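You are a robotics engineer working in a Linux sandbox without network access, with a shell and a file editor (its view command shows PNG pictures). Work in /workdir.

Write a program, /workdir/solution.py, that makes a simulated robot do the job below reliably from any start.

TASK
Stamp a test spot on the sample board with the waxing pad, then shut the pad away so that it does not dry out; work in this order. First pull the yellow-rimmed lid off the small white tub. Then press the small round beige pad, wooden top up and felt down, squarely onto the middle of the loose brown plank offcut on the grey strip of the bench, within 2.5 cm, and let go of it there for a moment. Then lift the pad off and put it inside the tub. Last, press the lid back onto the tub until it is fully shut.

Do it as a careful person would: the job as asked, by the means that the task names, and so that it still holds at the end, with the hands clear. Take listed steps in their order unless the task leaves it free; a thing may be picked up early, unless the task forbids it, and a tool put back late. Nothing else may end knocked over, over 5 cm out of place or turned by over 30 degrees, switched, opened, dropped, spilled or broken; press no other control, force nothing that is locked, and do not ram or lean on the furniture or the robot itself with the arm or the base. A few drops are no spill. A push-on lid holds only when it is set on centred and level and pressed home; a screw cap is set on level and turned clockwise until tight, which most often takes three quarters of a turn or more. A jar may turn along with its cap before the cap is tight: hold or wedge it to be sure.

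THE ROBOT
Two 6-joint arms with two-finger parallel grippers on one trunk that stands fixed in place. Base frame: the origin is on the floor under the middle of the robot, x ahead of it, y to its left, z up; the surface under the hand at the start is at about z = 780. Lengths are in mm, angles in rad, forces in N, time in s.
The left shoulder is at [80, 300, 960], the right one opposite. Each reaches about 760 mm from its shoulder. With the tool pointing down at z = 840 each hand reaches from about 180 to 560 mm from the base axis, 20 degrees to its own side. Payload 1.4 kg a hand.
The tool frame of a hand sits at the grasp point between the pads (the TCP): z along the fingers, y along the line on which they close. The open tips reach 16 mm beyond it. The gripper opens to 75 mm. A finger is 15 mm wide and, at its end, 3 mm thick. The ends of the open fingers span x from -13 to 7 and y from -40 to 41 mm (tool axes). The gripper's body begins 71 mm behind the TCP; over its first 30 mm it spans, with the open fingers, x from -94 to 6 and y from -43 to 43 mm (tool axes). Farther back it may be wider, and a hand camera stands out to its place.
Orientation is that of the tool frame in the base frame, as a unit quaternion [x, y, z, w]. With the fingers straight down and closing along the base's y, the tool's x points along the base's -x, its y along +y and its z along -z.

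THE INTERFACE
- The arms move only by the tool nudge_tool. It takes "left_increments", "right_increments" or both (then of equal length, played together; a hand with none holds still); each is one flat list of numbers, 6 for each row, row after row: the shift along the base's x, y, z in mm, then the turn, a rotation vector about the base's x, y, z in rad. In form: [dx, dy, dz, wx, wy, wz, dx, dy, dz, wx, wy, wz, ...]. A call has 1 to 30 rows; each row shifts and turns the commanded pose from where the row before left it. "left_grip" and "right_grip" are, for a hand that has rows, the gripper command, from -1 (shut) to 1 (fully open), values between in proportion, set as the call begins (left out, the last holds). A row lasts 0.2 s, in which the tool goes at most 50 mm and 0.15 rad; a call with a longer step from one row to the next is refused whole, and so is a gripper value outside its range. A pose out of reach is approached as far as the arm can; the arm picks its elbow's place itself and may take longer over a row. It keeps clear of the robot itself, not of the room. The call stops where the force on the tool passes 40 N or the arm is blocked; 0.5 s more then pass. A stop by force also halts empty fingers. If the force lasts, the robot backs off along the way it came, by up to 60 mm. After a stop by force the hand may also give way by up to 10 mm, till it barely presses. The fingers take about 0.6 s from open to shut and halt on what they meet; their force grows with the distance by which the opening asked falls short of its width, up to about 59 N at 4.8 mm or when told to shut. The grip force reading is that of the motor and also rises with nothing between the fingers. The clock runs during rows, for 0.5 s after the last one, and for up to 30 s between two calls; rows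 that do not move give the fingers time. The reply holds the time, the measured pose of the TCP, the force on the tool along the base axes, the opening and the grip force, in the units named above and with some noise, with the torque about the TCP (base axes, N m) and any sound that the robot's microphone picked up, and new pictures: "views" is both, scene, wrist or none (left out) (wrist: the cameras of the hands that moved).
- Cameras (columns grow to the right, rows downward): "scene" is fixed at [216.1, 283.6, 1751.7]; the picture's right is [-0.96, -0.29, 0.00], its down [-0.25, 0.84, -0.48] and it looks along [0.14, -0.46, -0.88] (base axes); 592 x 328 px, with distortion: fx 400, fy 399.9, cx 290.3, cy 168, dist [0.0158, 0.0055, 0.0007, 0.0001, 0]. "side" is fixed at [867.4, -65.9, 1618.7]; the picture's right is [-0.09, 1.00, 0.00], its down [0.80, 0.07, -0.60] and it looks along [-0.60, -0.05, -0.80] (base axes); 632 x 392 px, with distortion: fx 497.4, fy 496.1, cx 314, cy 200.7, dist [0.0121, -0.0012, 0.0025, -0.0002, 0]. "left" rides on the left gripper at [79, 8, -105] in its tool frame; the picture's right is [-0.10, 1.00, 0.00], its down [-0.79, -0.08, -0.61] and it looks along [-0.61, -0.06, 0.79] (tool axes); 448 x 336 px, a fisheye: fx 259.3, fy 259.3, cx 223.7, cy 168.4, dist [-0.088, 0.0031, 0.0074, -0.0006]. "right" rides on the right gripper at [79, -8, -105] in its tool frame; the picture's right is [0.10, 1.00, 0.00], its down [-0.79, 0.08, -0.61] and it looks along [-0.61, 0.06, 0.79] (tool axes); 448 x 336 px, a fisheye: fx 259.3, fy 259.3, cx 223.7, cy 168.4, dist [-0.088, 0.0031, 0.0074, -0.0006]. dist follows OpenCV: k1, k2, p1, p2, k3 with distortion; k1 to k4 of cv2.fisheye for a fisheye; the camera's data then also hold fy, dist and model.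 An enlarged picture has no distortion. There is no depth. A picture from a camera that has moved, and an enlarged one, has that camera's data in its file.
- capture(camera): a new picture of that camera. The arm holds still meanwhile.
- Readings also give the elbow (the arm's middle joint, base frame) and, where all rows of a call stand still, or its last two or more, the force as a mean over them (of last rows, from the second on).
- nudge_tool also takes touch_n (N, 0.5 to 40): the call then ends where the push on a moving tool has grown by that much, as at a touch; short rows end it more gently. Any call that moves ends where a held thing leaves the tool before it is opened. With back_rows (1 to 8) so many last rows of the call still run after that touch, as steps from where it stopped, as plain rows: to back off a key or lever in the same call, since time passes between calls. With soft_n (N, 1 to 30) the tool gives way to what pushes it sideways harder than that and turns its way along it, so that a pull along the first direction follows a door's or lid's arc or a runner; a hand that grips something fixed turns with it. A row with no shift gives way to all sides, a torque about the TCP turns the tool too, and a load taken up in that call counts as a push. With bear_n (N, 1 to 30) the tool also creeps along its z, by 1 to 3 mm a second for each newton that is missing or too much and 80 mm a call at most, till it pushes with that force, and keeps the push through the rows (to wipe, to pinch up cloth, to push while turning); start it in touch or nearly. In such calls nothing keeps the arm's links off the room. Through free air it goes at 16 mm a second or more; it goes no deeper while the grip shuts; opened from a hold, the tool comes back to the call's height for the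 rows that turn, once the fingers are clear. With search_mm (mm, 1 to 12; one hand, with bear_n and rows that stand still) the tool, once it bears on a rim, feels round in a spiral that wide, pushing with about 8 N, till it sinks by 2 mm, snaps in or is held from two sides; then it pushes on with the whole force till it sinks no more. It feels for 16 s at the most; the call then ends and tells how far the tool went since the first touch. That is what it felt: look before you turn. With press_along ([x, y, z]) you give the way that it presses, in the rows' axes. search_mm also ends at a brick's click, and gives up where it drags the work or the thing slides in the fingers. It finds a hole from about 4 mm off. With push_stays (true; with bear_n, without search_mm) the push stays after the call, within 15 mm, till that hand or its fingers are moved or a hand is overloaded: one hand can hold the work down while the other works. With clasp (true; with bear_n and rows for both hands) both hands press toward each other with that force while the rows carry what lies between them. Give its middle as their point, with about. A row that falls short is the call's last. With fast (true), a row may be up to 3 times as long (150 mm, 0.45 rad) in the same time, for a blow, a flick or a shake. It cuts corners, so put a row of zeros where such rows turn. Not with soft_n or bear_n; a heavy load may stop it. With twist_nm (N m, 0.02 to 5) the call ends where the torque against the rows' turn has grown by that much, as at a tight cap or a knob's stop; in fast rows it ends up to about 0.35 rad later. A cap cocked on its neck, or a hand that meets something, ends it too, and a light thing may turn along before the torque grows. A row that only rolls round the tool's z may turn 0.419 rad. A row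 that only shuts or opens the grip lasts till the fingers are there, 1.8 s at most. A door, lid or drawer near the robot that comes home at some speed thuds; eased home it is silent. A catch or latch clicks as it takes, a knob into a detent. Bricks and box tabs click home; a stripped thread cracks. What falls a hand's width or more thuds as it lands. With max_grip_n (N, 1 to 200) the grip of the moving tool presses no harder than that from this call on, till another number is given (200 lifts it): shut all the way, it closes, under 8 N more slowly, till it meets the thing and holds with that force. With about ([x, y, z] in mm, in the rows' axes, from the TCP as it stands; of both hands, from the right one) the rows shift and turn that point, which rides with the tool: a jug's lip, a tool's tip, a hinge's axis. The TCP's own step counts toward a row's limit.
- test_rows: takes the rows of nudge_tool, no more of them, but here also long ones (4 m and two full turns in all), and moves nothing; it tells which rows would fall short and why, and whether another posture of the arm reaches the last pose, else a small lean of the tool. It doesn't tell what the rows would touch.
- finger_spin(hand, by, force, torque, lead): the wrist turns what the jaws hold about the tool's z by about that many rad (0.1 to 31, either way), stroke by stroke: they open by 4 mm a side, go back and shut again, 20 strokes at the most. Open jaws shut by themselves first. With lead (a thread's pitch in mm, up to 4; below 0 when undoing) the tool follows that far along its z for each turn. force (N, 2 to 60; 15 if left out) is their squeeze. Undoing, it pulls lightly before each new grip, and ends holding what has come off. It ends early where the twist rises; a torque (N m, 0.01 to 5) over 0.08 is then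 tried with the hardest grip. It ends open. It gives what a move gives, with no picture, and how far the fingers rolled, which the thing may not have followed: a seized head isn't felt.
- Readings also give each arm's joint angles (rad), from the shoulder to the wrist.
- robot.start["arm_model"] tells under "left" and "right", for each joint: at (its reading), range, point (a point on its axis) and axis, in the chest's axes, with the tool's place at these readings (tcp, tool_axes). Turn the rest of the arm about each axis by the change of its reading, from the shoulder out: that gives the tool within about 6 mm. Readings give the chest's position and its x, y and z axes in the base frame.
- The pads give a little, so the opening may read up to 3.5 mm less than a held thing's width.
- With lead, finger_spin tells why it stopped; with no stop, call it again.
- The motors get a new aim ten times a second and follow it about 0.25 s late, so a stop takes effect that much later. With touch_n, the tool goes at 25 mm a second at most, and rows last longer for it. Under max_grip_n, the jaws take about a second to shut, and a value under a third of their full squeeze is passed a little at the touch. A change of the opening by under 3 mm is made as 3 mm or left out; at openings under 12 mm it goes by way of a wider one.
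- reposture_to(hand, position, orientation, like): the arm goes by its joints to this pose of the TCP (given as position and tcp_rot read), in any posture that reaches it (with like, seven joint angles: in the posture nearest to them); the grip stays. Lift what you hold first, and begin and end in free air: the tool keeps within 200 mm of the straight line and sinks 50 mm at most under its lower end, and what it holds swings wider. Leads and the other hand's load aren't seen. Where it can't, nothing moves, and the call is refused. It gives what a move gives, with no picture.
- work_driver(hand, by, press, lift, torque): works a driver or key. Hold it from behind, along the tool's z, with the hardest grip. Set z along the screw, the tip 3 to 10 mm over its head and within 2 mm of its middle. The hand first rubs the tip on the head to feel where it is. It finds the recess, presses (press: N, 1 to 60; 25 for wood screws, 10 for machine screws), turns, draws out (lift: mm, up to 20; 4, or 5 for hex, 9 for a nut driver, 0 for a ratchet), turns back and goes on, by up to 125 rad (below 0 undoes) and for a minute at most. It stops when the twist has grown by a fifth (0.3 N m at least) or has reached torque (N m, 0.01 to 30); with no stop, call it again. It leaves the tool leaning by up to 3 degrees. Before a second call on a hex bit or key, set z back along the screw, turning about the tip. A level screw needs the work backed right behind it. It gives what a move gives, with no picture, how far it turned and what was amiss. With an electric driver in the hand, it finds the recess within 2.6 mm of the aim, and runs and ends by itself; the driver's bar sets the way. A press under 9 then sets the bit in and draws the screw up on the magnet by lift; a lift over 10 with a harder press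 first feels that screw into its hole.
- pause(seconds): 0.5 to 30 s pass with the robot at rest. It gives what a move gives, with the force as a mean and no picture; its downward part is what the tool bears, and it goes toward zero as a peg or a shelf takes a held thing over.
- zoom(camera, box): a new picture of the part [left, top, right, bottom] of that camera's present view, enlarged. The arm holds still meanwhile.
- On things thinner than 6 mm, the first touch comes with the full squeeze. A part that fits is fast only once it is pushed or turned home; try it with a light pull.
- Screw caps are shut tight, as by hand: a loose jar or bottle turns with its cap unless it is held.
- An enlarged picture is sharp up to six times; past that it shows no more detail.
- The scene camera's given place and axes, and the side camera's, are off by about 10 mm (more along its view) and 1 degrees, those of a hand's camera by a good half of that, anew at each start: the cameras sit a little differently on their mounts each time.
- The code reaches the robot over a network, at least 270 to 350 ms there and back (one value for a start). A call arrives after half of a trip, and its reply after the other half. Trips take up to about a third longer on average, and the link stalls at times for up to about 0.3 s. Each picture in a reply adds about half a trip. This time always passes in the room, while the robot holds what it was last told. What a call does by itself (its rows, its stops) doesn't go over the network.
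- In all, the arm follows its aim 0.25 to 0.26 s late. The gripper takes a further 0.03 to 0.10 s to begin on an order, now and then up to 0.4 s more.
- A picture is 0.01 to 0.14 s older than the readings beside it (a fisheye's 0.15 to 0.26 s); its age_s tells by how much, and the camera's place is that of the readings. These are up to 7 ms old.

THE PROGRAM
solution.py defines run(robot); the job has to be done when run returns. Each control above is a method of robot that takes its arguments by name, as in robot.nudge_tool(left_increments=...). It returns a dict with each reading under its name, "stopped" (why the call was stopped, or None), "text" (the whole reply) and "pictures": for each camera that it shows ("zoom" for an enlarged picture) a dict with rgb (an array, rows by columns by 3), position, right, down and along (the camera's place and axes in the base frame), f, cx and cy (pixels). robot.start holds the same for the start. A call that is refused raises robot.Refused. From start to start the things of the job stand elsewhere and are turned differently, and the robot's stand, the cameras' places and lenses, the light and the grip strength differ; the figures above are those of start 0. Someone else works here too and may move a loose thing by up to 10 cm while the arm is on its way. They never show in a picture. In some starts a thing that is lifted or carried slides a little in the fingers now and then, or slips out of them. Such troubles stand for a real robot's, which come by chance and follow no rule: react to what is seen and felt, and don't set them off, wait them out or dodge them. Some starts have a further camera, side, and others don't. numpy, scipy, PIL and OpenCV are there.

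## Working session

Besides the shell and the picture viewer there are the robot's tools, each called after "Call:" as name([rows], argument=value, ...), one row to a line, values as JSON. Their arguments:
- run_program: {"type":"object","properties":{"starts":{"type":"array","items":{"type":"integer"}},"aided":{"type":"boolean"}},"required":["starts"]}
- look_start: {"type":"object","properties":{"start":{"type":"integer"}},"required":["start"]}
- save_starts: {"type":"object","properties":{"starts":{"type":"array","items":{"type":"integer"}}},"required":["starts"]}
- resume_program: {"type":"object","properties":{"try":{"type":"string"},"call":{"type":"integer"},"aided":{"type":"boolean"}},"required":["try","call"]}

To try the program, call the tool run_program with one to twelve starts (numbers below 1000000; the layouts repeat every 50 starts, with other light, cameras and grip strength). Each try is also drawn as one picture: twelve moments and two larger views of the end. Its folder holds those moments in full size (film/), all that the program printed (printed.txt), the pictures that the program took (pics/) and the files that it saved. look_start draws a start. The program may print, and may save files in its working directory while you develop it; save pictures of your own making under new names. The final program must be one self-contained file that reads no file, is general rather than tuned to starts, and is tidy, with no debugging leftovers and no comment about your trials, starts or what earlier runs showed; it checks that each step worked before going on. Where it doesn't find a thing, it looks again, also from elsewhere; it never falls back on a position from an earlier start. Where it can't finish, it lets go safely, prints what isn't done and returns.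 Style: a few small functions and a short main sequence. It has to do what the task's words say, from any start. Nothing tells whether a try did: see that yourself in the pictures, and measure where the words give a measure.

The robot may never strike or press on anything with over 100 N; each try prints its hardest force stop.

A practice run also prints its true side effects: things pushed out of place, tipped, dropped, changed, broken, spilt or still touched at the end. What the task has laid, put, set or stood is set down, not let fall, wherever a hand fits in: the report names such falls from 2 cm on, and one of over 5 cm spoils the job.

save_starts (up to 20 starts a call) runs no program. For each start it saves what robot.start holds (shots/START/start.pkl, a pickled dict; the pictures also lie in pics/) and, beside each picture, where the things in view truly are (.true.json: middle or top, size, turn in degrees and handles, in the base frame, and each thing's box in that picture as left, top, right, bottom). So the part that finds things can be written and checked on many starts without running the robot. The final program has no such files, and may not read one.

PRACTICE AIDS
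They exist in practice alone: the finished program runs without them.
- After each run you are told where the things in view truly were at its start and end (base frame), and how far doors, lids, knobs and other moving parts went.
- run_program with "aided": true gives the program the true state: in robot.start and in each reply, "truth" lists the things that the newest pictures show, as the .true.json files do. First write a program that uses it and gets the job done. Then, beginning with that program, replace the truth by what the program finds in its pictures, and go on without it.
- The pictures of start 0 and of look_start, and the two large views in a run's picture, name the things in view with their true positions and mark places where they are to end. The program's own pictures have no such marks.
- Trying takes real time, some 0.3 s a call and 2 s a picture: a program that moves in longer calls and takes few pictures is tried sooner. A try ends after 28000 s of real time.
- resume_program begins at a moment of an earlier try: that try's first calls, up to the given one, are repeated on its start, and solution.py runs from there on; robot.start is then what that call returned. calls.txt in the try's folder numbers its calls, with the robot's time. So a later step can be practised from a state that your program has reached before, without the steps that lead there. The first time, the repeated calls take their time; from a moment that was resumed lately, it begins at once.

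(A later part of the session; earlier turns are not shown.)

```bash
cd /workdir; ls; ls dev; cat dev/prog.py
```

```text
dev
pics
runs
shots
solution.py
start0
viz
aik.py
build.sh
cmp.py
data.py
e1.py
e10.py
e11.py
e12.py
e13.py
e14.py
e2.py
e3.py
e4.py
e5.py
e6.py
e7.py
e8.py
e9.py
fit2.py
full1.py
jumps.py
kin.py
lay.py
lib.py
lib2.py
mont.py
mp.py
ov.py
ov2.py
ov3.py
plan1.py
prog.py
prog_v1.py
refit.py
rep.py
see.py
show.sh
sum.sh
t1.py
t2.py
t3.py
t4.py
t5.py
trace.py
v1.py
v2.py
v3.py
v4.py
v5.py
v6.py
x1.py
x2.py
x3.py
xh.py
"""Open the tub, stamp the plank with the waxing pad, put the pad in the tub and shut it.

Both hands pinch the lid's rim to pull it off. The right hand then keeps the lid while the left one
handles the pad. The scene camera finds things; a hand's own camera guides each grip.
Lengths are in mm and angles in degrees.
"""
import cv2
import numpy as np
from scipy.spatial.transform import Rotation as Rot

A = np.array
norm = np.linalg.norm
UP = A([0, 0, 1.])
LEFT, RIGHT = "left", "right"
SIDE = {LEFT: 1, RIGHT: -1}
OPEN = 75
BENCH = 780
CLEAR, HIGH = BENCH + 175, BENCH + 230
LID, TUB, PAD, PLANK = "lid", "open tub", "pad", "plank"
SIZE = {LID: (59, 10), TUB: (46, 0), PAD: (27.5, 29)}  # radius and height of what shows
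PLANK_SIZE = (155, 215, 15)
LEVEL = {LID: BENCH + 88, TUB: BENCH + 69, PAD: BENCH + 16, PLANK: BENCH + 15}
TINTS = {  # log R/G and log G/B against grey, then their spreads; the lid's second tint is its glare
    LID: [(.19, 1.25, .17, .65), (-.01, .45, .08, .25)],
    TUB: [(.14, .33, .08, .12)],
    PAD: [(.16, .31, .08, .13)],
    PLANK: [(.38, .37, .12, .16)],
}
SURE = {LID: .2, TUB: .5, PAD: .55, PLANK: .55}
CELL = 2.5
XS, YS = np.arange(200, 850, CELL), np.arange(-500, 600, CELL)


class Trouble(Exception):
    """A step did not go as it should."""


def check(fine, complaint):
    if not fine:
        raise Trouble(complaint)


# ---------------------------------------------------------------- arm geometry

def heading(azimuth):
    return A([np.cos(np.radians(azimuth)), np.sin(np.radians(azimuth)), 0])


def tool(azimuth, pitch, roll=0):
    """Orientation of a hand whose fingers point down at pitch 0 and level, along the azimuth, at pitch 90."""
    return Rot.from_euler("ZYZ", [azimuth, 180 - pitch, roll], degrees=True)


def from_shoulder(hand, point):
    return point - A([60, 300 * SIDE[hand], 960])


def bearing(hand, point):
    x, y, _ = from_shoulder(hand, point)
    return np.degrees(np.arctan2(y, x))


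def joints(hand, point, turn):
    """The six joint angles (rad) for a pose, elbow up; a pose out of reach gives a straight elbow."""
    x, y, z = turn.as_matrix().T
    wrist = from_shoulder(hand, point - 166.5 * z - 43.9 * x)
    swing = np.arctan2(wrist[1], wrist[0])
    ahead = heading(np.degrees(swing))
    dip = (np.arctan2(z @ ahead, z[2]) + np.pi / 4) % (2 * np.pi) - np.pi / 4
    out, up = wrist @ ahead - 20 - 73.9 * np.sin(dip), wrist[2] - 73.9 * np.cos(dip)
    upper, lower = 264, 252.2
    bend = np.arccos(min(1, (out ** 2 + up ** 2 - upper ** 2 - lower ** 2) / (2 * upper * lower)))
    lift = np.arctan2(out, up) - np.arctan2(lower * np.sin(bend), upper + lower * np.cos(bend))
    across = ahead * np.cos(dip) - UP * np.sin(dip)
    yaw, roll = np.arcsin(z @ np.cross(UP, ahead)), np.arctan2(across @ y, across @ x)
    side = SIDE[hand]
    return A([-side * swing, lift, bend + .24, dip - lift - bend - .24, np.pi / 2 + side * yaw, side * roll])


def slack(hand, point, turn, elbow=.64):
    """How far (rad) the tightest joint is from the end of its comfortable range."""
    q = joints(hand, point, turn)
    return min((q - [-2.48, -1.44, elbow, -1.33, .155, -1.96]).min(), ([2.92, 1.96, 2.85, 1.33, 2.98, 1.96] - q).min())


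def push(hand, point, turn, force):
    """The change of command that makes the soft joints press with this force and no torque."""
    steps = [joints(hand, point + 1000 * d[:3], Rot.from_rotvec(d[3:]) * turn) for d in np.eye(6) * 1e-4]
    jacobian = np.linalg.inv((A(steps) - joints(hand, point, turn)).T / 1e-4)
    return jacobian / [80, 80, 80, 10, 10, 10] @ jacobian[:3].T @ force * [1000, 1000, 1000, 1, 1, 1]


def facing(hand, point, pitch):
    """The pose at a point with the fingers pointing away from the shoulder."""
    return point, tool(bearing(hand, point), pitch)


def steepest(hand, points, least=0, most=50, elbow=1.):
    """The smallest pitch at which a hand reaches all the points with a bent elbow, or else the best one."""
    pitches = range(least, most + 1, 2)
    return max(pitches, key=lambda pitch: (min(0, *(slack(hand, *facing(hand, p, pitch), elbow) for p in points)), -pitch))


def rim_turn(hand, lid, limit, wish, most=90):
    """A nearly level orientation for pinching the lid's rim: heading close to wish, gripper short of x = limit."""
    side, options = SIDE[hand], []
    for pitch in range(most, 70, -2):
        for azimuth in bearing(hand, lid) - side * np.arange(0, 90, 2):
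            turn, way = tool(azimuth, pitch, -90 * side), heading(azimuth)
            if lid[0] - 139 * way[0] + 94 * abs(way[1]) < limit and \
                    all(slack(hand, lid - way * back + UP * rise, turn) > 0 for back, rise in ((68, 0), (100, 0), (45, 30))):
                options.append((abs(azimuth - wish), azimuth, turn))
        if options:
            return min(options, key=lambda option: option[0])[1:]
    raise Trouble(f"the {hand} hand cannot reach the lid's rim")


def between(start, end):
    """The shift and rotation vector that lead from one pose to another."""
    return np.r_[end[0] - start[0], (end[1] * start[1].inv()).as_rotvec()]


def moved(pose, step):
    return pose[0] + step[:3], Rot.from_rotvec(step[3:]) * pose[1]


def swung(hand, pose, angle):
    """A pose turned about the upright through the shoulder."""
    turn, arm = Rot.from_euler("z", angle, degrees=True), from_shoulder(hand, pose[0])
    return pose[0] - arm + turn.apply(arm), turn * pose[1]


# ---------------------------------------------------------------- seeing

def project(pic, points):
    """Pixels at which base-frame points appear in a picture."""
    ray = (points - pic["position"]) @ A([pic["right"], pic["down"], pic["along"]]).T
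    aside, k = np.hypot(ray[..., 0], ray[..., 1]) + 1e-9, pic["dist"]
    angle = np.arctan2(aside, ray[..., 2])
    if pic["model"] == "fisheye":
        radius = np.minimum(angle, 1.5)
        radius = radius * np.polyval([*k[::-1], 1], radius ** 2)
    else:
        radius = np.tan(np.minimum(angle, 1.2))
        radius = radius * np.polyval([k[1], k[0], 1], radius ** 2)
    return ray[..., :2] * (radius / aside)[..., None] * [pic["f"], pic["fy"]] + [pic["cx"], pic["cy"]]


def sample(image, pixels):
    pixels = pixels.astype("f4")
    return cv2.remap(image, pixels[..., 0], pixels[..., 1], cv2.INTER_LINEAR, borderMode=cv2.BORDER_REPLICATE)


def plane(xs, ys, z):
    return np.stack(np.meshgrid(xs, ys, z, indexing="ij"), -1)[:, :, 0]


def likeness(pic, thing):
    """How well each pixel's tint matches a thing's, from 0 to 1, with the bench taken as grey."""
    light = np.log(cv2.GaussianBlur(pic["rgb"].astype("f4"), (0, 0), .6) + 4)
    tint = light[..., :2] - light[..., 1:]
    bench = sample(np.dstack([tint, light[..., 1]]), project(pic, plane(np.arange(380, 600, 5), np.arange(-400, 500, 5), BENCH)))
    grey = bench[(np.abs(bench[..., :2] - [.06, .08]) < .16).all(-1) & (bench[..., 2] > 4.2), :2]
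    grey = np.median(grey, 0) if len(grey) > 50 else A([.06, .08])
    miss = np.min([(((tint - grey - one[:2]) / one[2:]) ** 2).sum(-1) for one in TINTS[thing]], 0)
    return (1 / (1 + miss ** 2) * (light[..., 0] > 3.6)).astype("f4")


def top_view(pic, thing, z):
    return sample(likeness(pic, thing), project(pic, plane(XS, YS, z)))


def stencils(thing):
    """Filters that answer 1 where a thing's outline is lined with its tint inside and not outside."""
    x, y = np.mgrid[-64:65, -64:65] * CELL
    if thing == PLANK:
        ways = [heading(azimuth) for azimuth in range(0, 180, 4)]
        depths = [np.minimum(PLANK_SIZE[0] / 2 - abs(x * c + y * s), PLANK_SIZE[1] / 2 - abs(y * c - x * s)) for c, s, _ in ways]
    else:
        depths = [SIZE[thing][0] + .5 - np.hypot(x, y)]
    for depth in depths:
        inside, outside = (depth > 0) & (depth < (8 if thing == LID else 20)), (depth < 0) & (depth > -14)
        yield (inside / inside.sum() - outside / outside.sum()).astype("f4")


def locate(pic, thing, z, allowed=True):
    """A thing's middle at height z and how well it fits there, among the allowed cells of the top view."""
    view = top_view(pic, thing, z)
    fit = np.max([cv2.filter2D(view, -1, stencil) for stencil in stencils(thing)], 0) * allowed
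    i, j = np.unravel_index(fit.argmax(), fit.shape)
    weight = np.maximum(fit - .85 * fit[i, j], 0) * (np.hypot(XS[:, None] - XS[i], YS - YS[j]) < 12) + 1e-12
    return A([weight.sum(1) @ XS, weight.sum(0) @ YS, z * weight.sum()]) / weight.sum(), fit[i, j]


def strip_edge(pic):
    """The x at which the brown floorboards begin beyond the grey strip."""
    brown = (top_view(pic, PLANK, LEVEL[PLANK]) > .3).mean(1)
    return XS[np.convolve(brown, np.repeat([1, -1], 16), "same").argmax()] - 8


def on_plank(pic, point):
    around = point + A([[42 * heading(azimuth) for azimuth in range(0, 360, 6)]]) - SIZE[PAD][1] / 2 * UP
    return (sample(likeness(pic, PLANK), project(pic, around)) > .3).mean() > .45


def outline(thing, eye):
    """Lines, anticlockwise as seen from the eye, along those edges of the lid or the pad that show clearly."""
    radius, height = SIZE[thing]
    toward, half = np.degrees([np.arctan2(eye[1], eye[0]), np.arccos(min(.9, radius / norm(eye[:2])))])
    near, far = (radius * A([heading(toward + a) for a in np.linspace(start, half, 20)]) for start in (-half, 360 - half))
    top = UP * height / 2
    side = np.outer(np.linspace(-.7, .7, 11), top)
    return [near[-1] - side, near[0] + side] + ([near + top, near[::-1] - top] if thing == LID else [far + top])


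def fit_disc(pic, thing, guess):
    """The place near a guess where the lid's or the pad's outline best parts its tint from the rest, and how well."""
    like = np.clip(2 * likeness(pic, thing), 0, 1)
    fits, chance = np.zeros((1, 6)), np.random.default_rng(0)
    for spread in .65 ** np.arange(10):
        middle = guess + fits[-1, :3]
        lines = outline(thing, pic["position"] - middle)
        points = np.vstack([(line[1:] + line[:-1]) / 2 for line in lines])
        out = np.vstack([np.diff(project(pic, middle + line), axis=0) for line in lines]) @ [[0, -1], [1, 0]]
        out /= norm(out, axis=1, keepdims=True)
        fits = np.repeat(fits, 1500 // len(fits), 0) + spread * chance.normal(size=(1500, 6)) * [20, 20, 12, .04, .04, 0]
        pixels = project(pic, guess + fits[:, None, :3] + points + np.cross(fits[:, None, 3:], points))
        contrast = np.mean([sample(like, pixels - k * out) - sample(like, pixels + k * out) for k in (1.5, 4)], (0, 2))
        fits = fits[(contrast - norm(fits / [200, 200, 120, .55, .55, 1], axis=1) ** 2).argsort()[-15:]]
    return guess + fits[:, :3].mean(0), contrast.max()


def mount_error(pic, point, turn):
    """How far a hand camera sits from its given place, in tool axes, judged by the open fingertips."""
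    along = np.linspace(.1, 1, 6)[:, None]
    edges = np.vstack([[5, 37.5, 16] + along * [-13, 0, -6], [7, 40, 16] + along * [0, 3.8, -26], [[7, 38.7, 16]] * 6])
    out = np.repeat([[0, -1.2, 0], [0, 1.2, 0], [0, 0, 2.5]], 6, 0)
    edges, out = (np.vstack([one, one * [1, -1, 1]]) for one in (edges, out))
    light = np.log(cv2.GaussianBlur(pic["rgb"].astype("f4").mean(2), (0, 0), .8) + 4)
    best = np.zeros(3)
    for step in (1.5, .4):
        shifts = best + step * np.mgrid[-9:10, -9:10, -9:10].reshape(3, -1).T
        bright, dark = (sample(light, project(pic, point + (edges + k * out - shifts[:, None]) @ turn.as_matrix().T)) for k in (1, -1))
        best = shifts[np.clip(bright - dark, -.5, .5).mean(1).argmax()]
    return best


# ---------------------------------------------------------------- the robot

class Rig:
    """The robot, its newest readings and commands, and what is known of the bench."""

    def __init__(self, robot):
        self.robot, self.now = robot, dict(robot.start)
        self.told = {hand: self.pose(hand) for hand in SIDE}
        self.mount = {hand: mount_error(self.now["pictures"][hand], *self.pose(hand)) for hand in SIDE}
        self.edge = strip_edge(self.now["pictures"]["scene"])
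        self.cameras = [camera for camera in ("scene", "side", LEFT) if camera in self.now["pictures"]]
        self.blind = 0  # how often the present step has missed a thing
        self.sealed, self.tub, self.taken = True, None, {}

    def pose(self, hand):
        return A(self.now[hand + "_position"], float), Rot.from_quat(self.now[hand + "_tcp_rot"])

    def opening(self, hand):
        return self.now[hand + "_opening"]

    def call(self, name, **args):
        reply = getattr(self.robot, name)(**args)
        self.now.update(reply)
        heard = " ".join(line for line in reply["text"].splitlines() if line.startswith("heard"))
        self.sealed = "snap" in heard or self.sealed and "pop" not in heard
        return reply

    def shift(self, steps, stride=25, width=None, rest=0):
        """Change each hand's command by its step (a shift, or a shift and a turn); gives the reason for a stop."""
        steps = {hand: np.r_[step, 0, 0, 0][:6] for hand, step in steps.items()}
        count = max(int(max(norm(step[:3]) / stride, norm(step[3:]) / .09)) + 1 for step in steps.values())
        shares = np.r_[-np.diff(np.cos(np.linspace(0, np.pi, min(count, 30 - rest) + 1))) / 2, [0] * rest]
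        args = {hand + "_increments": np.outer(shares, step).ravel().tolist() for hand, step in steps.items()}
        if width is not None:
            args.update({hand + "_grip": 2 * width / OPEN - 1 for hand in steps})
        stopped = self.call("nudge_tool", **args)["stopped"]
        self.told.update({hand: self.pose(hand) if stopped else moved(self.told[hand], step) for hand, step in steps.items()})
        return stopped

    def go(self, goals, stride=25, tries=1):
        """Move hands to poses; the commands keep a limited lead to make up for sag and friction."""
        for _ in range(tries):
            leads = {hand: between(self.pose(hand), self.told[hand]) for hand in goals}
            aims = {hand: moved(goals[hand], lead * min(1, 22 / (norm(lead[:3]) + 1e-9))) for hand, lead in leads.items()}
            check(not self.shift({hand: between(self.told[hand], aims[hand]) for hand in goals}, stride, rest=2), "a move was stopped")
            if all(norm(self.pose(hand)[0] - goals[hand][0]) < 2.5 for hand in goals):
                break

    def travel(self, hand, point, turn):
        """Swing a hand through free air, round its shoulder."""
        start = self.told[hand]
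        swing = bearing(hand, point) - bearing(hand, start[0])
        step = between(start, swung(hand, (point, turn), -swing))
        for share in np.linspace(0, 1, int(abs(swing) / 30) + 2)[1:]:
            goal = swung(hand, moved(start, share * step), share * swing)
            check(not self.shift({hand: between(self.told[hand], goal)}, stride=30), "a move was stopped")

    def grip(self, width, *hands):
        self.shift({hand: np.zeros(3) for hand in hands}, width=width, rest=1)

    def rise(self, hand):
        """Lift a hand clear of the tub, drawing it in as far as keeps the elbow bent."""
        point, turn = self.pose(hand)
        if point[2] < CLEAR - 10:
            steps = [UP * (CLEAR - point[2]) - heading(bearing(hand, point)) * back for back in (0, 20, 40)]
            self.shift({hand: max(steps, key=lambda step: min(0, slack(hand, point + step, turn, .9)))})

    def hover(self, hand, point):
        """Go high over a point, well clear of everything on the strip."""
        point = A([*point[:2], HIGH], float)
        self.rise(hand)
        self.travel(hand, *facing(hand, point, steepest(hand, [point], 20, 80)))

    def park(self, hand):
        self.hover(hand, (300, 500 * SIDE[hand]))

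    def picture(self, camera):
        pic = self.call("capture", camera=camera)["pictures"][camera]
        if camera in SIDE:
            pic["position"] = pic["position"] + self.pose(camera)[1].apply(self.mount[camera])
        return pic

    def sight(self, hand, thing, guess, within):
        """Where a hand's own camera sees a thing, in terms of that hand's readings."""
        middle, fit = fit_disc(self.picture(hand), thing, guess)
        check(fit > .25 and norm(middle - guess) < within, f"the {thing} is no longer where it was")
        return middle

    def overview(self):
        """A picture of the strip: from the scene camera, or from elsewhere when that has missed a thing twice."""
        camera = self.cameras[max(0, self.blind - 1) % len(self.cameras)]
        if camera == LEFT:
            self.rise(LEFT)
            self.travel(LEFT, *facing(LEFT, A([225, 185, BENCH + 300]), 30))
        return self.picture(camera)

    def spot(self, thing, z=None):
        """Where a thing is seen on the strip, or None."""
        pic, allowed = self.overview(), (XS[:, None] < self.edge + 20) & (YS > -400)
        if thing == PAD:
            allowed &= np.hypot(XS[:, None] - self.tub[0], YS - self.tub[1]) > 70
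        middle, fit = locate(pic, thing, z or LEVEL[thing], allowed)
        if thing == PAD and on_plank(pic, middle):
            middle, fit = locate(pic, thing, LEVEL[PAD] + PLANK_SIZE[2], allowed)
        return middle if fit > SURE[thing] else None

    def find(self, thing, z=None):
        middle = self.spot(thing, z)
        self.blind += middle is None
        check(middle is not None, f"the {thing} is not to be seen")
        return middle


# ---------------------------------------------------------------- the lid

def holds(rig, hand, thing):
    return abs(rig.opening(hand) - {LID: 8.5, PAD: 54}[thing]) < 6


def pinch_rim(rig):
    """Pinch the lid's rim from both sides with level fingers; gives each hand's heading."""
    for hand in SIDE:
        rig.park(hand)
    rig.grip(45, LEFT, RIGHT)
    lid = rig.tub = rig.find(LID)
    right, right_turn = rim_turn(RIGHT, lid, rig.edge - 50, 90)
    left, left_turn = rim_turn(LEFT, lid, rig.edge, right - 140)
    ways, turns = {LEFT: heading(left), RIGHT: heading(right)}, {LEFT: left_turn, RIGHT: right_turn}
    seen = {LEFT: lid, RIGHT: lid}

    def poses(back, rise):
        return {hand: (seen[hand] - ways[hand] * back + UP * rise, turns[hand]) for hand in SIDE}

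    for hand, pose in poses(115, 85).items():
        rig.travel(hand, *pose)
    for back, rise, within, stride in ((105, 14, 70, 25), (88, 6, 40, 6), (77, 2, 30, 6)):
        seen = {hand: rig.sight(hand, LID, seen[hand], within) for hand in SIDE}
        rig.go(poses(back, rise), stride, tries=2)
    rig.shift({hand: ways[hand] * 6 for hand in SIDE}, stride=3)
    rig.grip(18, LEFT, RIGHT)
    rig.shift({hand: ways[hand] * -3 for hand in SIDE})
    rig.grip(0, LEFT, RIGHT)
    check(all(holds(rig, hand, LID) for hand in SIDE), "the fingers missed the lid's rim")
    rig.shift({hand: ways[hand] * -3 for hand in SIDE})
    return ways


def lift_lid(rig, way):
    """Pull the pinched lid up with both hands, then take a deeper grip on it with the right one."""
    start = rig.pose(RIGHT)
    for _ in range(25):
        if rig.pose(RIGHT)[0][2] > start[0][2] + 32:
            break
        check(not rig.shift({hand: UP * (4 if rig.sealed else 10) for hand in SIDE}, stride=4), "the lid left the fingers")
    check(not rig.sealed, "the lid did not come off")
    apart = rig.pose(RIGHT)[0] - rig.pose(LEFT)[0] + 16 * way
    rig.grip(24, RIGHT)
    rig.go({RIGHT: (rig.pose(LEFT)[0] + apart, start[1])}, stride=6, tries=3)
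    rig.grip(0, RIGHT)
    check(holds(rig, RIGHT, LID), "the right hand did not get the lid")
    rig.taken[RIGHT] = start[0] + 16 * way + 10 * UP, start[1]


def pull_lid(rig):
    """Take the lid off and hold it beside the tub in the right hand."""
    ways = pinch_rim(rig)
    seats = {hand: rig.pose(hand) for hand in SIDE}
    try:
        lift_lid(rig, ways[RIGHT])
    except Trouble:
        rig.go(seats, stride=4)
        rig.grip(30, LEFT, RIGHT)
        raise
    rig.grip(OPEN, LEFT)
    rig.shift({LEFT: ways[LEFT] * -35})
    rig.park(LEFT)
    middle = seats[RIGHT][0] + 62 * ways[RIGHT]
    aside = middle + 160 * heading(bearing(RIGHT, middle) - 102)
    aside[0] = min(aside[0], rig.edge - 115)
    aside[1] = middle[1] - np.sqrt(160 ** 2 - (aside[0] - middle[0]) ** 2)
    azimuth, turn = rim_turn(RIGHT, aside, rig.edge - 50, 90)
    rig.go({RIGHT: (aside - 45 * heading(azimuth) + 42 * UP, turn)}, stride=15, tries=2)
    check(holds(rig, RIGHT, LID), "the lid left the fingers")


def lay_lid(rig):
    """Lay the lid on the tub, a little beyond its middle, so that the far side of its skirt hangs over the rim."""
    rig.tub = rig.find(TUB)
    azimuth, turn = rim_turn(RIGHT, rig.tub, rig.edge - 50, 90, 80)
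    way, level = heading(azimuth), rig.taken[RIGHT][0][2] - 10 + 40 * (.07 - turn.apply(UP)[2])
    aim = rig.tub + 6 * way + 2 * heading(bearing(RIGHT, rig.tub) + 90)

    def miss():
        return (aim - rig.find(LID, LEVEL[LID] + rig.pose(RIGHT)[0][2] - level)) * [1, 1, 0]

    off = miss() + 45 * (rig.pose(RIGHT)[1].apply(UP) - turn.apply(UP))
    for rise in (36, 22, 13, 13):
        rig.go({RIGHT: (np.r_[(rig.pose(RIGHT)[0] + off)[:2], level + rise], turn)}, stride=12, tries=2)
        off = miss()
        if rise == 13 and norm(off) < 3:
            break
    check(norm(off) < 8 and holds(rig, RIGHT, LID), "the lid is not over the tub")
    rig.shift({RIGHT: -5 * UP}, stride=4)
    rig.grip(24, RIGHT)
    rig.shift({RIGHT: -55 * way}, stride=4)
    rig.shift({RIGHT: -20 * way + 30 * UP})


def centre_lid(rig):
    """Stroke the lid's overhanging side inward till it drops into its seat; gives its middle and the hand's turn."""
    rig.park(RIGHT)
    rig.grip(0, RIGHT)
    lid = rig.find(LID)
    ahead, off = bearing(RIGHT, lid), (lid - rig.tub) * [1, 1, 0]
    side = heading(ahead + 90) + (off / 4 if norm(off) > 8 else 0)
    side /= norm(side)
    pitch = steepest(RIGHT, [lid + 90 * side, lid + 90 * side + 60 * UP, lid + 70 * UP])
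    roll = np.degrees(np.arctan(side @ heading(ahead) / (side @ heading(ahead + 90))))
    turn = tool(ahead, pitch, roll)
    view = lid + 25 * UP - 50 * turn.apply(UP)
    rig.hover(RIGHT, view)
    rig.go({RIGHT: (view, turn)})
    lid = rig.sight(RIGHT, LID, lid, 70)
    rim = lid + turn.apply([3, 0, 0]) + 63 * side
    for out, rise, stride in ((25, 45, 15), (25, 4, 10), (10, 0, 5)):
        rig.go({RIGHT: (rim + out * side + rise * UP, turn)}, stride)
    rig.shift({RIGHT: -32 * side + 4 * UP}, stride=4, rest=1)
    rig.shift({RIGHT: 32 * side}, stride=10)
    rig.shift({RIGHT: 60 * UP}, stride=15)
    return lid - 4 * side, turn


def press_lid(rig, lid, turn):
    """Press the middle of the lid with the fingertips, harder and harder, until it snaps home."""
    point = lid + 5 * UP - turn.apply([7, 0, 16])
    rig.go({RIGHT: (point + 30 * UP, turn)}, stride=12)
    rig.go({RIGHT: (point + 15 * UP, turn)}, stride=12, tries=2)
    above = moved(rig.told[RIGHT], np.r_[35 * UP, 0, 0, 0])
    rig.go({RIGHT: (point, turn)}, stride=4)
    for _ in range(8):
        if rig.shift({RIGHT: push(RIGHT, point, turn, -4 * UP)}, stride=6, rest=1) or rig.sealed:
            break
    rig.shift({RIGHT: between(rig.told[RIGHT], above)}, stride=15)
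    check(rig.sealed, "the lid did not snap home")


def shut_tub(rig):
    if holds(rig, RIGHT, LID):
        lay_lid(rig)
    press_lid(rig, *centre_lid(rig))


# ---------------------------------------------------------------- the pad

def sag(point):
    """By how much the left hand's readings lie beyond its true place."""
    return 8 * heading(bearing(LEFT, point))


def pick_pad(rig, pad, least, rise):
    """Grip the pad across its side; gives the pitch and the offset from the overview's places to the hand's."""
    pitch = steepest(LEFT, [pad + sag(pad), pad + sag(pad) + 60 * UP], least)
    seen, turn = facing(LEFT, pad + sag(pad), pitch)
    axis = turn.apply(UP)
    rig.grip(OPEN, LEFT)
    rig.hover(LEFT, seen - 90 * axis)
    for back, within in ((90, 60), (55, 20), (22, 20)):
        rig.go({LEFT: (seen + rise * UP - back * axis, turn)})
        seen = rig.sight(LEFT, PAD, seen, within)
    rig.go({LEFT: (seen + rise * UP, turn)}, stride=8, tries=3)
    rig.grip(0, LEFT)
    check(holds(rig, LEFT, PAD), "the fingers missed the pad")
    rig.taken[LEFT] = rig.pose(LEFT)
    return pitch, rig.pose(LEFT)[0] - pad - sag(pad)


def carry_pad(rig, point, turn, stride):
    rig.go({LEFT: (point, turn)}, stride, tries=1 if stride > 20 else 2)
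    check(holds(rig, LEFT, PAD), "the pad left the fingers")


def stamp(rig):
    """Press the pad onto the middle of the plank and let go of it there."""
    plank, pad = rig.find(PLANK), rig.find(PAD)
    plank = plank + sag(plank) + 16 * UP
    pitch, offset = pick_pad(rig, pad, steepest(LEFT, [plank, plank + 60 * UP], 14), 5)
    point, turn = facing(LEFT, plank + offset, pitch)
    carry_pad(rig, np.r_[rig.pose(LEFT)[0][:2], point[2] + 35], rig.taken[LEFT][1], 22)
    carry_pad(rig, point + 30 * UP, turn, 22)
    carry_pad(rig, point + 10 * UP, turn, 10)
    carry_pad(rig, point - 5 * UP, turn, 5)
    step = push(LEFT, point, turn, -6 * UP)
    rig.shift({LEFT: step}, stride=6, rest=3)
    rig.shift({LEFT: -.8 * step}, stride=8)
    rig.grip(OPEN, LEFT)
    rig.shift({LEFT: -45 * turn.apply(UP) + 30 * UP}, stride=15)
    rig.park(LEFT)
    check(norm((rig.find(PAD) - rig.find(PLANK))[:2]) < 18, "the pad is off the plank's middle")


def stow_pad(rig):
    """Lower the pad into the tub as far as the fingers go, and let go."""
    rig.tub = tub = rig.find(TUB)
    pad = rig.find(PAD)
    way = heading(bearing(LEFT, tub))
    tub = tub + sag(tub) + way * np.interp(from_shoulder(LEFT, tub) @ way, [600, 750], [0, -18]) + 12 * UP
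    _, offset = pick_pad(rig, pad, steepest(LEFT, [tub, tub + 50 * UP], 22, 50, .7), 7)
    pitch = steepest(LEFT, [tub + offset, tub + offset + 50 * UP], 22, 80, .7)
    point, turn = facing(LEFT, tub + offset, pitch)
    carry_pad(rig, np.r_[rig.pose(LEFT)[0][:2], point[2] + 60], rig.taken[LEFT][1], 22)
    carry_pad(rig, point + 60 * UP - 25 * way, turn, 22)
    rig.peek()
    carry_pad(rig, point + 38 * UP, turn, 8)
    rig.peek()
    rig.go({LEFT: (point + 8 * UP, turn)}, stride=6)
    rig.shift({LEFT: UP * (.55 * pitch - 65)}, stride=5, rest=1)
    rig.grip(65, LEFT)
    rig.shift({LEFT: 80 * UP - 25 * way}, stride=12)
    rig.park(LEFT)
    rig.tub = rig.find(TUB)
    check(rig.spot(PAD) is None, "the pad is not in the tub")


# ---------------------------------------------------------------- the job

def let_go(rig, hand):
    """Put back what a hand holds, and take the hand out of the way."""
    if hand in rig.taken and holds(rig, hand, PAD if hand == LEFT else LID):
        point, turn = rig.taken.pop(hand)
        rig.rise(hand)
        rig.travel(hand, np.r_[point[:2], CLEAR - 20], turn)
        rig.go({hand: (point, turn)}, stride=8, tries=2)
    rig.grip(OPEN if rig.opening(hand) > 48 else 30, hand)
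    if rig.pose(hand)[0][2] < CLEAR - 10:
        rig.shift({hand: 8 * UP - 45 * rig.pose(hand)[1].apply(UP)}, stride=10)
    rig.park(hand)


def attempt(rig, step, *hands):
    """Try a step a few times, freeing these hands after each failure; tells whether it worked."""
    rig.blind = 0
    for _ in range(5):
        try:
            step(rig)
            return True
        except Trouble as trouble:
            print(f"{step.__name__}: {trouble}")
            for hand in hands:
                let_go(rig, hand)
    return False


def run(robot):
    rig = Rig(robot)
    opened = attempt(rig, pull_lid, LEFT, RIGHT)
    stamped = opened and attempt(rig, stamp, LEFT)
    stowed = stamped and attempt(rig, stow_pad, LEFT)
    shut = rig.sealed or attempt(rig, shut_tub)
    for hand in SIDE:
        let_go(rig, hand)
    steps = {"opening the tub": opened, "stamping": stamped, "putting the pad away": stowed, "shutting the tub": shut}
    missing = [name for name, done in steps.items() if not done]
    print("Not done: " + ", ".join(missing) if missing else "Done.")
```

```bash
cd /workdir/dev; cat trace.py; echo ------; cat build.sh; echo -----; cat sum.sh; echo -----; cat rep.py; echo -----; cat ov2.py
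```

```text
# ======== dev tracer
import pickle, sys, traceback
np.set_printoptions(precision=1, suppress=True, linewidth=200)
_L = open('log.txt', 'w'); _T = {}; _S = []; _st = {'t': 0}
_N = {LID: 'lid', TUB: 'wood filler tub', PAD: 'felt wax pad', PLANK: 'plank offcut'}
def log(*a): print(f"{_st['t']:6.1f}", *a, file=_L, flush=True)
def _C(k): return A(_T[_N[k]]['centre']) if _N[k] in _T else A([0., 0, 0])
def _where():
    f = sys._getframe(2); o = []
    while f:
        if f.f_code.co_name in ('pinch_rim', 'pull_lid', 'lay_lid', 'press_lid', 'pick_pad', 'stamp', 'stow_pad', 'let_go', 'shut_tub', 'lift_lid', 'centre_lid'): o.append(f'{f.f_code.co_name}:{f.f_lineno}')
        f = f.f_back
    return o[0] if o else '-'
def _v(x): return '(' + ' '.join(f'{a:.0f}' for a in x) + ')'
def _tl(k): return _T.get(_N[k], {}).get('tilt', 0)
_call = Rig.call
def call(s, name, **a):
    r = _call(s, name, **a); _st['t'] = s.now['time']; _st['n'] = _st.get('n', 0) + 1
    for t in r.get('truth') or []: _T[t['name']] = t
    x = [l[:130] for l in r['text'].split('\n') if l and not l.startswith(('left_', 'right_', 'chest', 'time', 'right joints', 'left joints', 'stops so far', 'taken'))]
    if name != 'capture':
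        hs = [h for h in SIDE if h + '_increments' in a or a.get('hand') == h]
        log(_st['n'], _where(), name[:3], *[f"{h[0]}{_v(s.pose(h)[0])} F{_v(s.now[h + '_wrist_force'])} o{s.opening(h):.0f}" for h in hs],
            *([f"| tub{_v(_C(TUB))}{_tl(TUB)} lid{_v(_C(LID) - _C(TUB) - [0, 0, 43])}{_tl(LID)} pad{_v(_C(PAD))}{_tl(PAD)} pl{_v(_C(PLANK)[:2])}"] if _T else []), *(['!!', x] if x else []))
    return r
Rig.call = call
def _wrap(name):
    f = globals()[name]
    def g(pic, thing, *a, **k):
        r = f(pic, thing, *a, **k); m = r[0]
        _S.append(dict(f=name, pic=pic, thing=thing, args=a, res=r, T=dict(_T), at=_where(), n=_st.get('n')))
        log('   see', _where(), name, thing, None if m is None else _v(m), f'fit {r[1]:.2f}', '' if name == 'locate' else 'step ' + _v(m - a[0]), 'err ' + _v(m - _C(thing)) if _T and m is not None else '')
        return r
    globals()[name] = g
_wrap('locate'); _wrap('fit_disc')
def peek(s): _S.append(dict(f='peek', pic=s.picture(LEFT), thing=TUB, args=s.pose(LEFT), T=dict(_T), at=_where(), n=_st.get('n')))
Rig.peek = peek
_check = check
def check(fine, why):
    if not fine: log('TROUBLE', _where(), why)
    _check(fine, why)
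_run = run
def run(robot):
    for t in robot.start.get('truth') or []: _T[t['name']] = t
    try: _run(robot)
    finally: pickle.dump(_S, open('shots.pkl', 'wb'))
------
#!/bin/bash
cd /workdir; cat dev/prog.py dev/trace.py > solution.py
-----
#!/bin/bash
# compact view of a run: sum.sh run pattern
grep -E "$2" runs/$1/log.txt | sed 's/ pl([0-9 ]*)//; s/hand out of reach, approached as far as the arm can//; s/ nud / /; s/fit_disc//; s/locate//' | cut -c8-${3:-175}
-----
import sys,glob,re,numpy as np
# one line per run: troubles, slips, stamp miss, lid offsets, tub tilt
V=lambda s:np.array(s.split(),float)
for d in sorted(sum([glob.glob('runs/'+a) for a in sys.argv[1:]],[]),key=lambda d:(d.split('_')[0],int(d.split('start')[1]))):
    L=open(d+'/log.txt').read().split('\n'); o=[]; R=[]
    for l in L:
        if 'TROUBLE' in l: o.append(l.split('TROUBLE ')[1])
        m=re.search(r'(\d+) (\S+) .*!! (.*)',l)
        if m:
            t=m[3]
            if 'heard' in t and not re.search(r"heard: (pop|snap)'",t): o.append(f'#{m[1]} {m[2]} {t[:50]}')
            if 'stopped' in t: o.append(f'#{m[1]} {m[2]} '+re.sub(r'.*?\): ','',t)[:40])
        m=re.search(r'(\d+) (\w+):\d+ nud (.*) \| tub\((.*?)\)(\d*) lid\((.*?)\)(\d*) pad\((.*?)\)(\d*) pl\((.*?)\)',l)
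        if m: R.append(dict(f=m[2],h=m[3],tub=V(m[4]),tt=int(m[5] or 0),lid=f'({m[6]}){m[7]}',pad=V(m[8]),pt=m[9],pl=V(m[10])))
    if not R: print(d[5:],o); continue
    F=lambda f:[r for r in R if r['f']==f]
    st=F('stamp'); sw=[r for r in F('stow_pad') if re.search(r'o5\d',r['h'])]; ce=F('centre_lid'); pr=F('press_lid')
    print(d[5:],L[-2][:6],'stamp',(st[-1]['pad'][:2]-st[-1]['pl']).astype(int) if st else None,
      'stow',(*((sw[-1]['pad']-sw[-1]['tub'])[:2].astype(int).tolist()),int(sw[-1]['pad'][2]),sw[-1]['pt'],max(r['tt'] for r in F('stow_pad'))) if sw else None,
      'lid',ce[0]['lid'] if ce else None,pr[0]['lid'] if pr else None,'tub',int(np.linalg.norm((R[-1]['tub']-R[0]['tub'])[:2])),'pl',int(np.linalg.norm(R[-1]['pl']-R[0]['pl'])),o or '')
-----
import sys,pickle; sys.path.insert(0,'dev')
from ov import *
# usage: ov2.py cols run:n[,n..] ...   (n = call number; refits with the current code)
ims=[];labs=[]
for a in sys.argv[2:]:
    r,ns=a.split(':'); S=pickle.load(open(f'runs/{r}/shots.pkl','rb'))
    for n in ns.split(','):
        for s in S:
            if s['n']==int(n):
                if s['f']=='fit_disc': ims.append(overlay(s['pic'],s['thing'],s['args'][0],fit_disc(s['pic'],s['thing'],s['args'][0])[0]))
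                else: ims.append(cv2.cvtColor(np.ascontiguousarray(s['pic']['rgb']),cv2.COLOR_RGB2BGR))
                labs.append(f"{r[-4:]} {n} {s['at']}")
save(ims,labs,int(sys.argv[1]))
```

```bash
cd /workdir; ls runs | tail -10; python3 dev/rep.py '030*'; dev/sum.sh 030_start10 'press_lid|centre_lid|TROUBLE' 200 | head -50
```

```text
028_start9
029_start8
030_start0
030_start10
030_start11
030_start14
030_start2
030_start28
030_start8
030_start9
030_start0  261.3 stamp [ 6 -4] stow (-237, 375, 818, '0', 0) lid None None tub 8 pl 0 ['pick_pad:516 the pad is no longer where it was', 'stow_pad:550 the open tub is not to be seen', 'stow_pad:550 the open tub is not to be seen', 'stow_pad:550 the open tub is not to be seen', "#9 133 ['heard: thud']", 'lay_lid:435 the open tub is not to be seen', 'lay_lid:435 the open tub is not to be seen', 'lay_lid:435 the open tub is not to be seen', 'lay_lid:443 the lid is not to be seen', 'lay_lid:435 the open tub is not to be seen']
030_start2  262.7 stamp [-2 -3] stow (0, -1, 851, '33', 0) lid (0 0 1)0 (0 0 1)0 tub 1 pl 1 
030_start8  249.0 stamp [-1 -3] stow (9, -9, 834, '7', 0) lid (-3 11 4)6 (0 0 1)0 tub 2 pl 0 
030_start9  250.2 stamp [2 2] stow (3, -6, 849, '2', 0) lid (4 7 4)6 (0 0 1)0 tub 5 pl 0 
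030_start10  348.0 stamp [-3  0] stow (4, -11, 842, '4', 0) lid (1 5 5)6 (0 0 1)0 tub 84 pl 1 ['pick_pad:516 the pad is no longer where it was', 'press_lid:491 the lid did not snap home', 'centre_lid:470 the lid is no longer where it was', 'centre_lid:470 the lid is no longer where it was', 'centre_lid:470 the lid is no longer where it was', 'centre_lid:470 the lid is no longer where it was']
030_start11  286.7 stamp [2 4] stow (5, -14, 840, '2', 0) lid (0 6 5)6 (0 0 1)0 tub 8 pl 0 ['pick_pad:516 the pad is no longer where it was', '#6 137 the force on the tool passed its limit a']
030_start14  222.4 stamp [ 0 -1] stow (0, 4, 862, '45', 0) lid None None tub 1 pl 0 ['lay_lid:443 the lid is not to be seen', 'lay_lid:443 the lid is not to be seen', 'lay_lid:435 the open tub is not to be seen', 'lay_lid:435 the open tub is not to be seen', 'lay_lid:443 the lid is not to be seen']
030_start28  262.5 stamp [ 3 -5] stow (-4, 10, 870, '49', 0) lid (2 6 4)6 (0 0 1)0 tub 6 pl 1 ['#9 151 the arm was blocked (hand on something o']
TROUBLE pick_pad:516 the pad is no longer where it was
141 centre_lid:458 r(382 -321 907) F(3 -4 -2) o24 | tub(425 -225 825)0 lid(1 5 5)6 pad(432 -239 800)0 !! ['right : row 2 (row 2: joint 4 at its end (1 is at the shoulder); short by 32.0 ']
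142 centre_lid:458 r(356 -411 926) F(4 -3 1) o24 | tub(425 -225 825)0 lid(1 5 5)6 pad(432 -239 800)0
143 centre_lid:458 r(304 -489 945) F(2 -3 2) o24 | tub(425 -225 825)0 lid(1 5 5)6 pad(432 -239 800)0
144 centre_lid:459 r(304 -489 945) F(1 -2 0) o0 | tub(425 -225 825)0 lid(1 5 5)6 pad(432 -239 800)0
   see centre_lid:460  lid (426 -200 868) fit 0.41  err (-0 20 -5)
146 centre_lid:468 r(303 -489 951) F(-2 2 -4) o0 | tub(425 -225 825)0 lid(1 5 5)6 pad(432 -239 800)0
147 centre_lid:468 r(400 -362 951) F(-6 1 -2) o0 | tub(425 -225 825)0 lid(1 5 5)6 pad(432 -239 800)0
148 centre_lid:468 r(428 -191 947) F(-8 -2 -2) o0 | tub(425 -225 825)0 lid(1 5 5)6 pad(432 -239 800)0
149 centre_lid:469 r(427 -192 903) F(-5 -1 -1) o0 | tub(425 -225 825)0 lid(1 5 5)6 pad(432 -239 800)0
   see centre_lid:470  lid (429 -220 872) fit 0.40 step (3 -20 4) err (3 -0 -1)
151 centre_lid:473 r(406 -130 879) F(-1 -1 1) o0 | tub(425 -225 825)0 lid(1 5 5)6 pad(432 -239 800)0
152 centre_lid:473 r(408 -128 840) F(1 -1 2) o0 | tub(425 -225 825)0 lid(1 5 5)6 pad(432 -239 800)0
153 centre_lid:473 r(409 -142 832) F(-0 0 0) o0 | tub(425 -225 825)0 lid(1 5 5)6 pad(432 -239 800)0
154 centre_lid:474 r(415 -160 832) F(3 5 0) o0 | tub(428 -235 825)0 lid(1 0 3)3 pad(436 -250 800)0
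155 centre_lid:475 r(408 -146 832) F(-6 -3 0) o0 | tub(428 -235 825)0 lid(0 0 1)0 pad(436 -250 800)0
156 centre_lid:476 r(407 -146 885) F(0 -0 -2) o0 | tub(428 -235 825)0 lid(0 0 1)0 pad(436 -250 800)0
157 press_lid:483 r(437 -197 886) F(-2 4 2) o0 | tub(436 -256 825)0 lid(0 0 1)0 pad(441 -271 800)0
158 press_lid:484 r(438 -196 880) F(1 5 8) o0 | tub(436 -256 825)0 lid(0 1 5)6 pad(441 -271 800)0
159 press_lid:484 r(438 -197 880) F(-2 5 7) o0 | tub(436 -256 825)0 lid(0 1 5)6 pad(441 -271 800)0
160 press_lid:486 r(438 -195 873) F(-0 7 12) o0 | tub(436 -256 825)0 lid(0 1 9)11 pad(441 -271 800)0
161 press_lid:488 r(441 -199 852) F(-1 4 6) o0 | tub(437 -269 825)0 lid(0 33 34)60 pad(441 -284 800)0
162 press_lid:488 r(444 -201 846) F(-3 5 6) o0 | tub(437 -272 825)0 lid(3 36 29)61 pad(441 -288 800)0
163 press_lid:488 r(445 -202 832) F(-1 5 5) o0 | tub(436 -282 825)0 lid(6 45 15)62 pad(440 -297 800)0
164 press_lid:488 r(447 -202 827) F(-1 6 7) o0 | tub(436 -283 825)0 lid(8 46 11)62 pad(440 -299 800)0
165 press_lid:488 r(447 -208 811) F(0 4 4) o0 | tub(435 -295 825)0 lid(10 54 -5)65 pad(437 -311 800)0
166 press_lid:488 r(450 -207 802) F(-5 3 4) o0 | tub(435 -296 825)0 lid(13 58 -12)71 pad(437 -312 800)0
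167 press_lid:488 r(451 -207 796) F(-2 3 5) o0 | tub(434 -297 825)0 lid(13 56 -18)86 pad(437 -312 800)0
168 press_lid:488 r(452 -207 795) F(-6 3 10) o0 | tub(434 -297 825)0 lid(18 54 -29)87 pad(437 -312 800)0
169 press_lid:490 r(438 -224 889) F(0 0 -3) o0 | tub(430 -301 825)0 lid(21 59 -31)75 pad(434 -316 800)0
TROUBLE press_lid:491 the lid did not snap home
170 centre_lid:458 r(401 -232 958) F(2 0 -0) o0 | tub(430 -301 825)0 lid(21 59 -31)75 pad(434 -316 800)0
171 centre_lid:458 r(380 -374 953) F(4 -0 1) o0 | tub(430 -301 825)0 lid(21 59 -31)75 pad(434 -316 800)0
172 centre_lid:458 r(304 -489 945) F(0 0 1) o0 | tub(430 -301 825)0 lid(21 59 -31)75 pad(434 -316 800)0
173 centre_lid:459 r(304 -489 945) F(1 -1 1) o0 | tub(430 -301 825)0 lid(21 59 -31)75 pad(434 -316 800)0
   see centre_lid:460  lid (451 -191 868) fit 0.22  err (-0 51 31)
175 centre_lid:468 r(406 -365 946) F(-5 2 -3) o0 | tub(430 -301 825)0 lid(21 59 -31)75 pad(434 -316 800)0
176 centre_lid:468 r(440 -187 947) F(-4 -1 -3) o0 | tub(430 -301 825)0 lid(21 59 -31)75 pad(434 -316 800)0
177 centre_lid:469 r(437 -188 895) F(4 1 -0) o0 | tub(430 -301 825)0 lid(21 59 -31)75 pad(434 -316 800)0
   see centre_lid:470  lid (446 -212 871) fit 0.18 step (-5 -22 3) err (-5 30 34)
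TROUBLE centre_lid:470 the lid is no longer where it was
179 centre_lid:458 r(435 -189 951) F(-4 0 -3) o0 | tub(430 -301 825)0 lid(21 59 -31)75 pad(434 -316 800)0
180 centre_lid:458 r(408 -361 949) F(3 1 0) o0 | tub(430 -301 825)0 lid(21 59 -31)75 pad(434 -316 800)0
181 centre_lid:458 r(306 -490 946) F(3 -1 2) o0 | tub(430 -301 825)0 lid(21 59 -31)75 pad(434 -316 800)0
182 centre_lid:459 r(306 -490 946) F(3 -2 0) o0 | tub(430 -301 825)0 lid(21 59 -31)75 pad(434 -316 800)0
   see centre_lid:460  lid (451 -191 868) fit 0.23  err (-0 51 31)
184 centre_lid:468 r(406 -363 946) F(-1 1 -2) o0 | tub(430 -301 825)0 lid(21 59 -31)75 pad(434 -316 800)0
185 centre_lid:468 r(438 -188 947) F(-8 -2 -3) o0 | tub(430 -301 825)0 lid(21 59 -31)75 pad(434 -316 800)0
186 centre_lid:469 r(438 -188 895) F(4 2 0) o0 | tub(430 -301 825)0 lid(21 59 -31)75 pad(434 -316 800)0
   see centre_lid:470  lid (446 -212 871) fit 0.18 step (-4 -21 3) err (-5 30 34)
```

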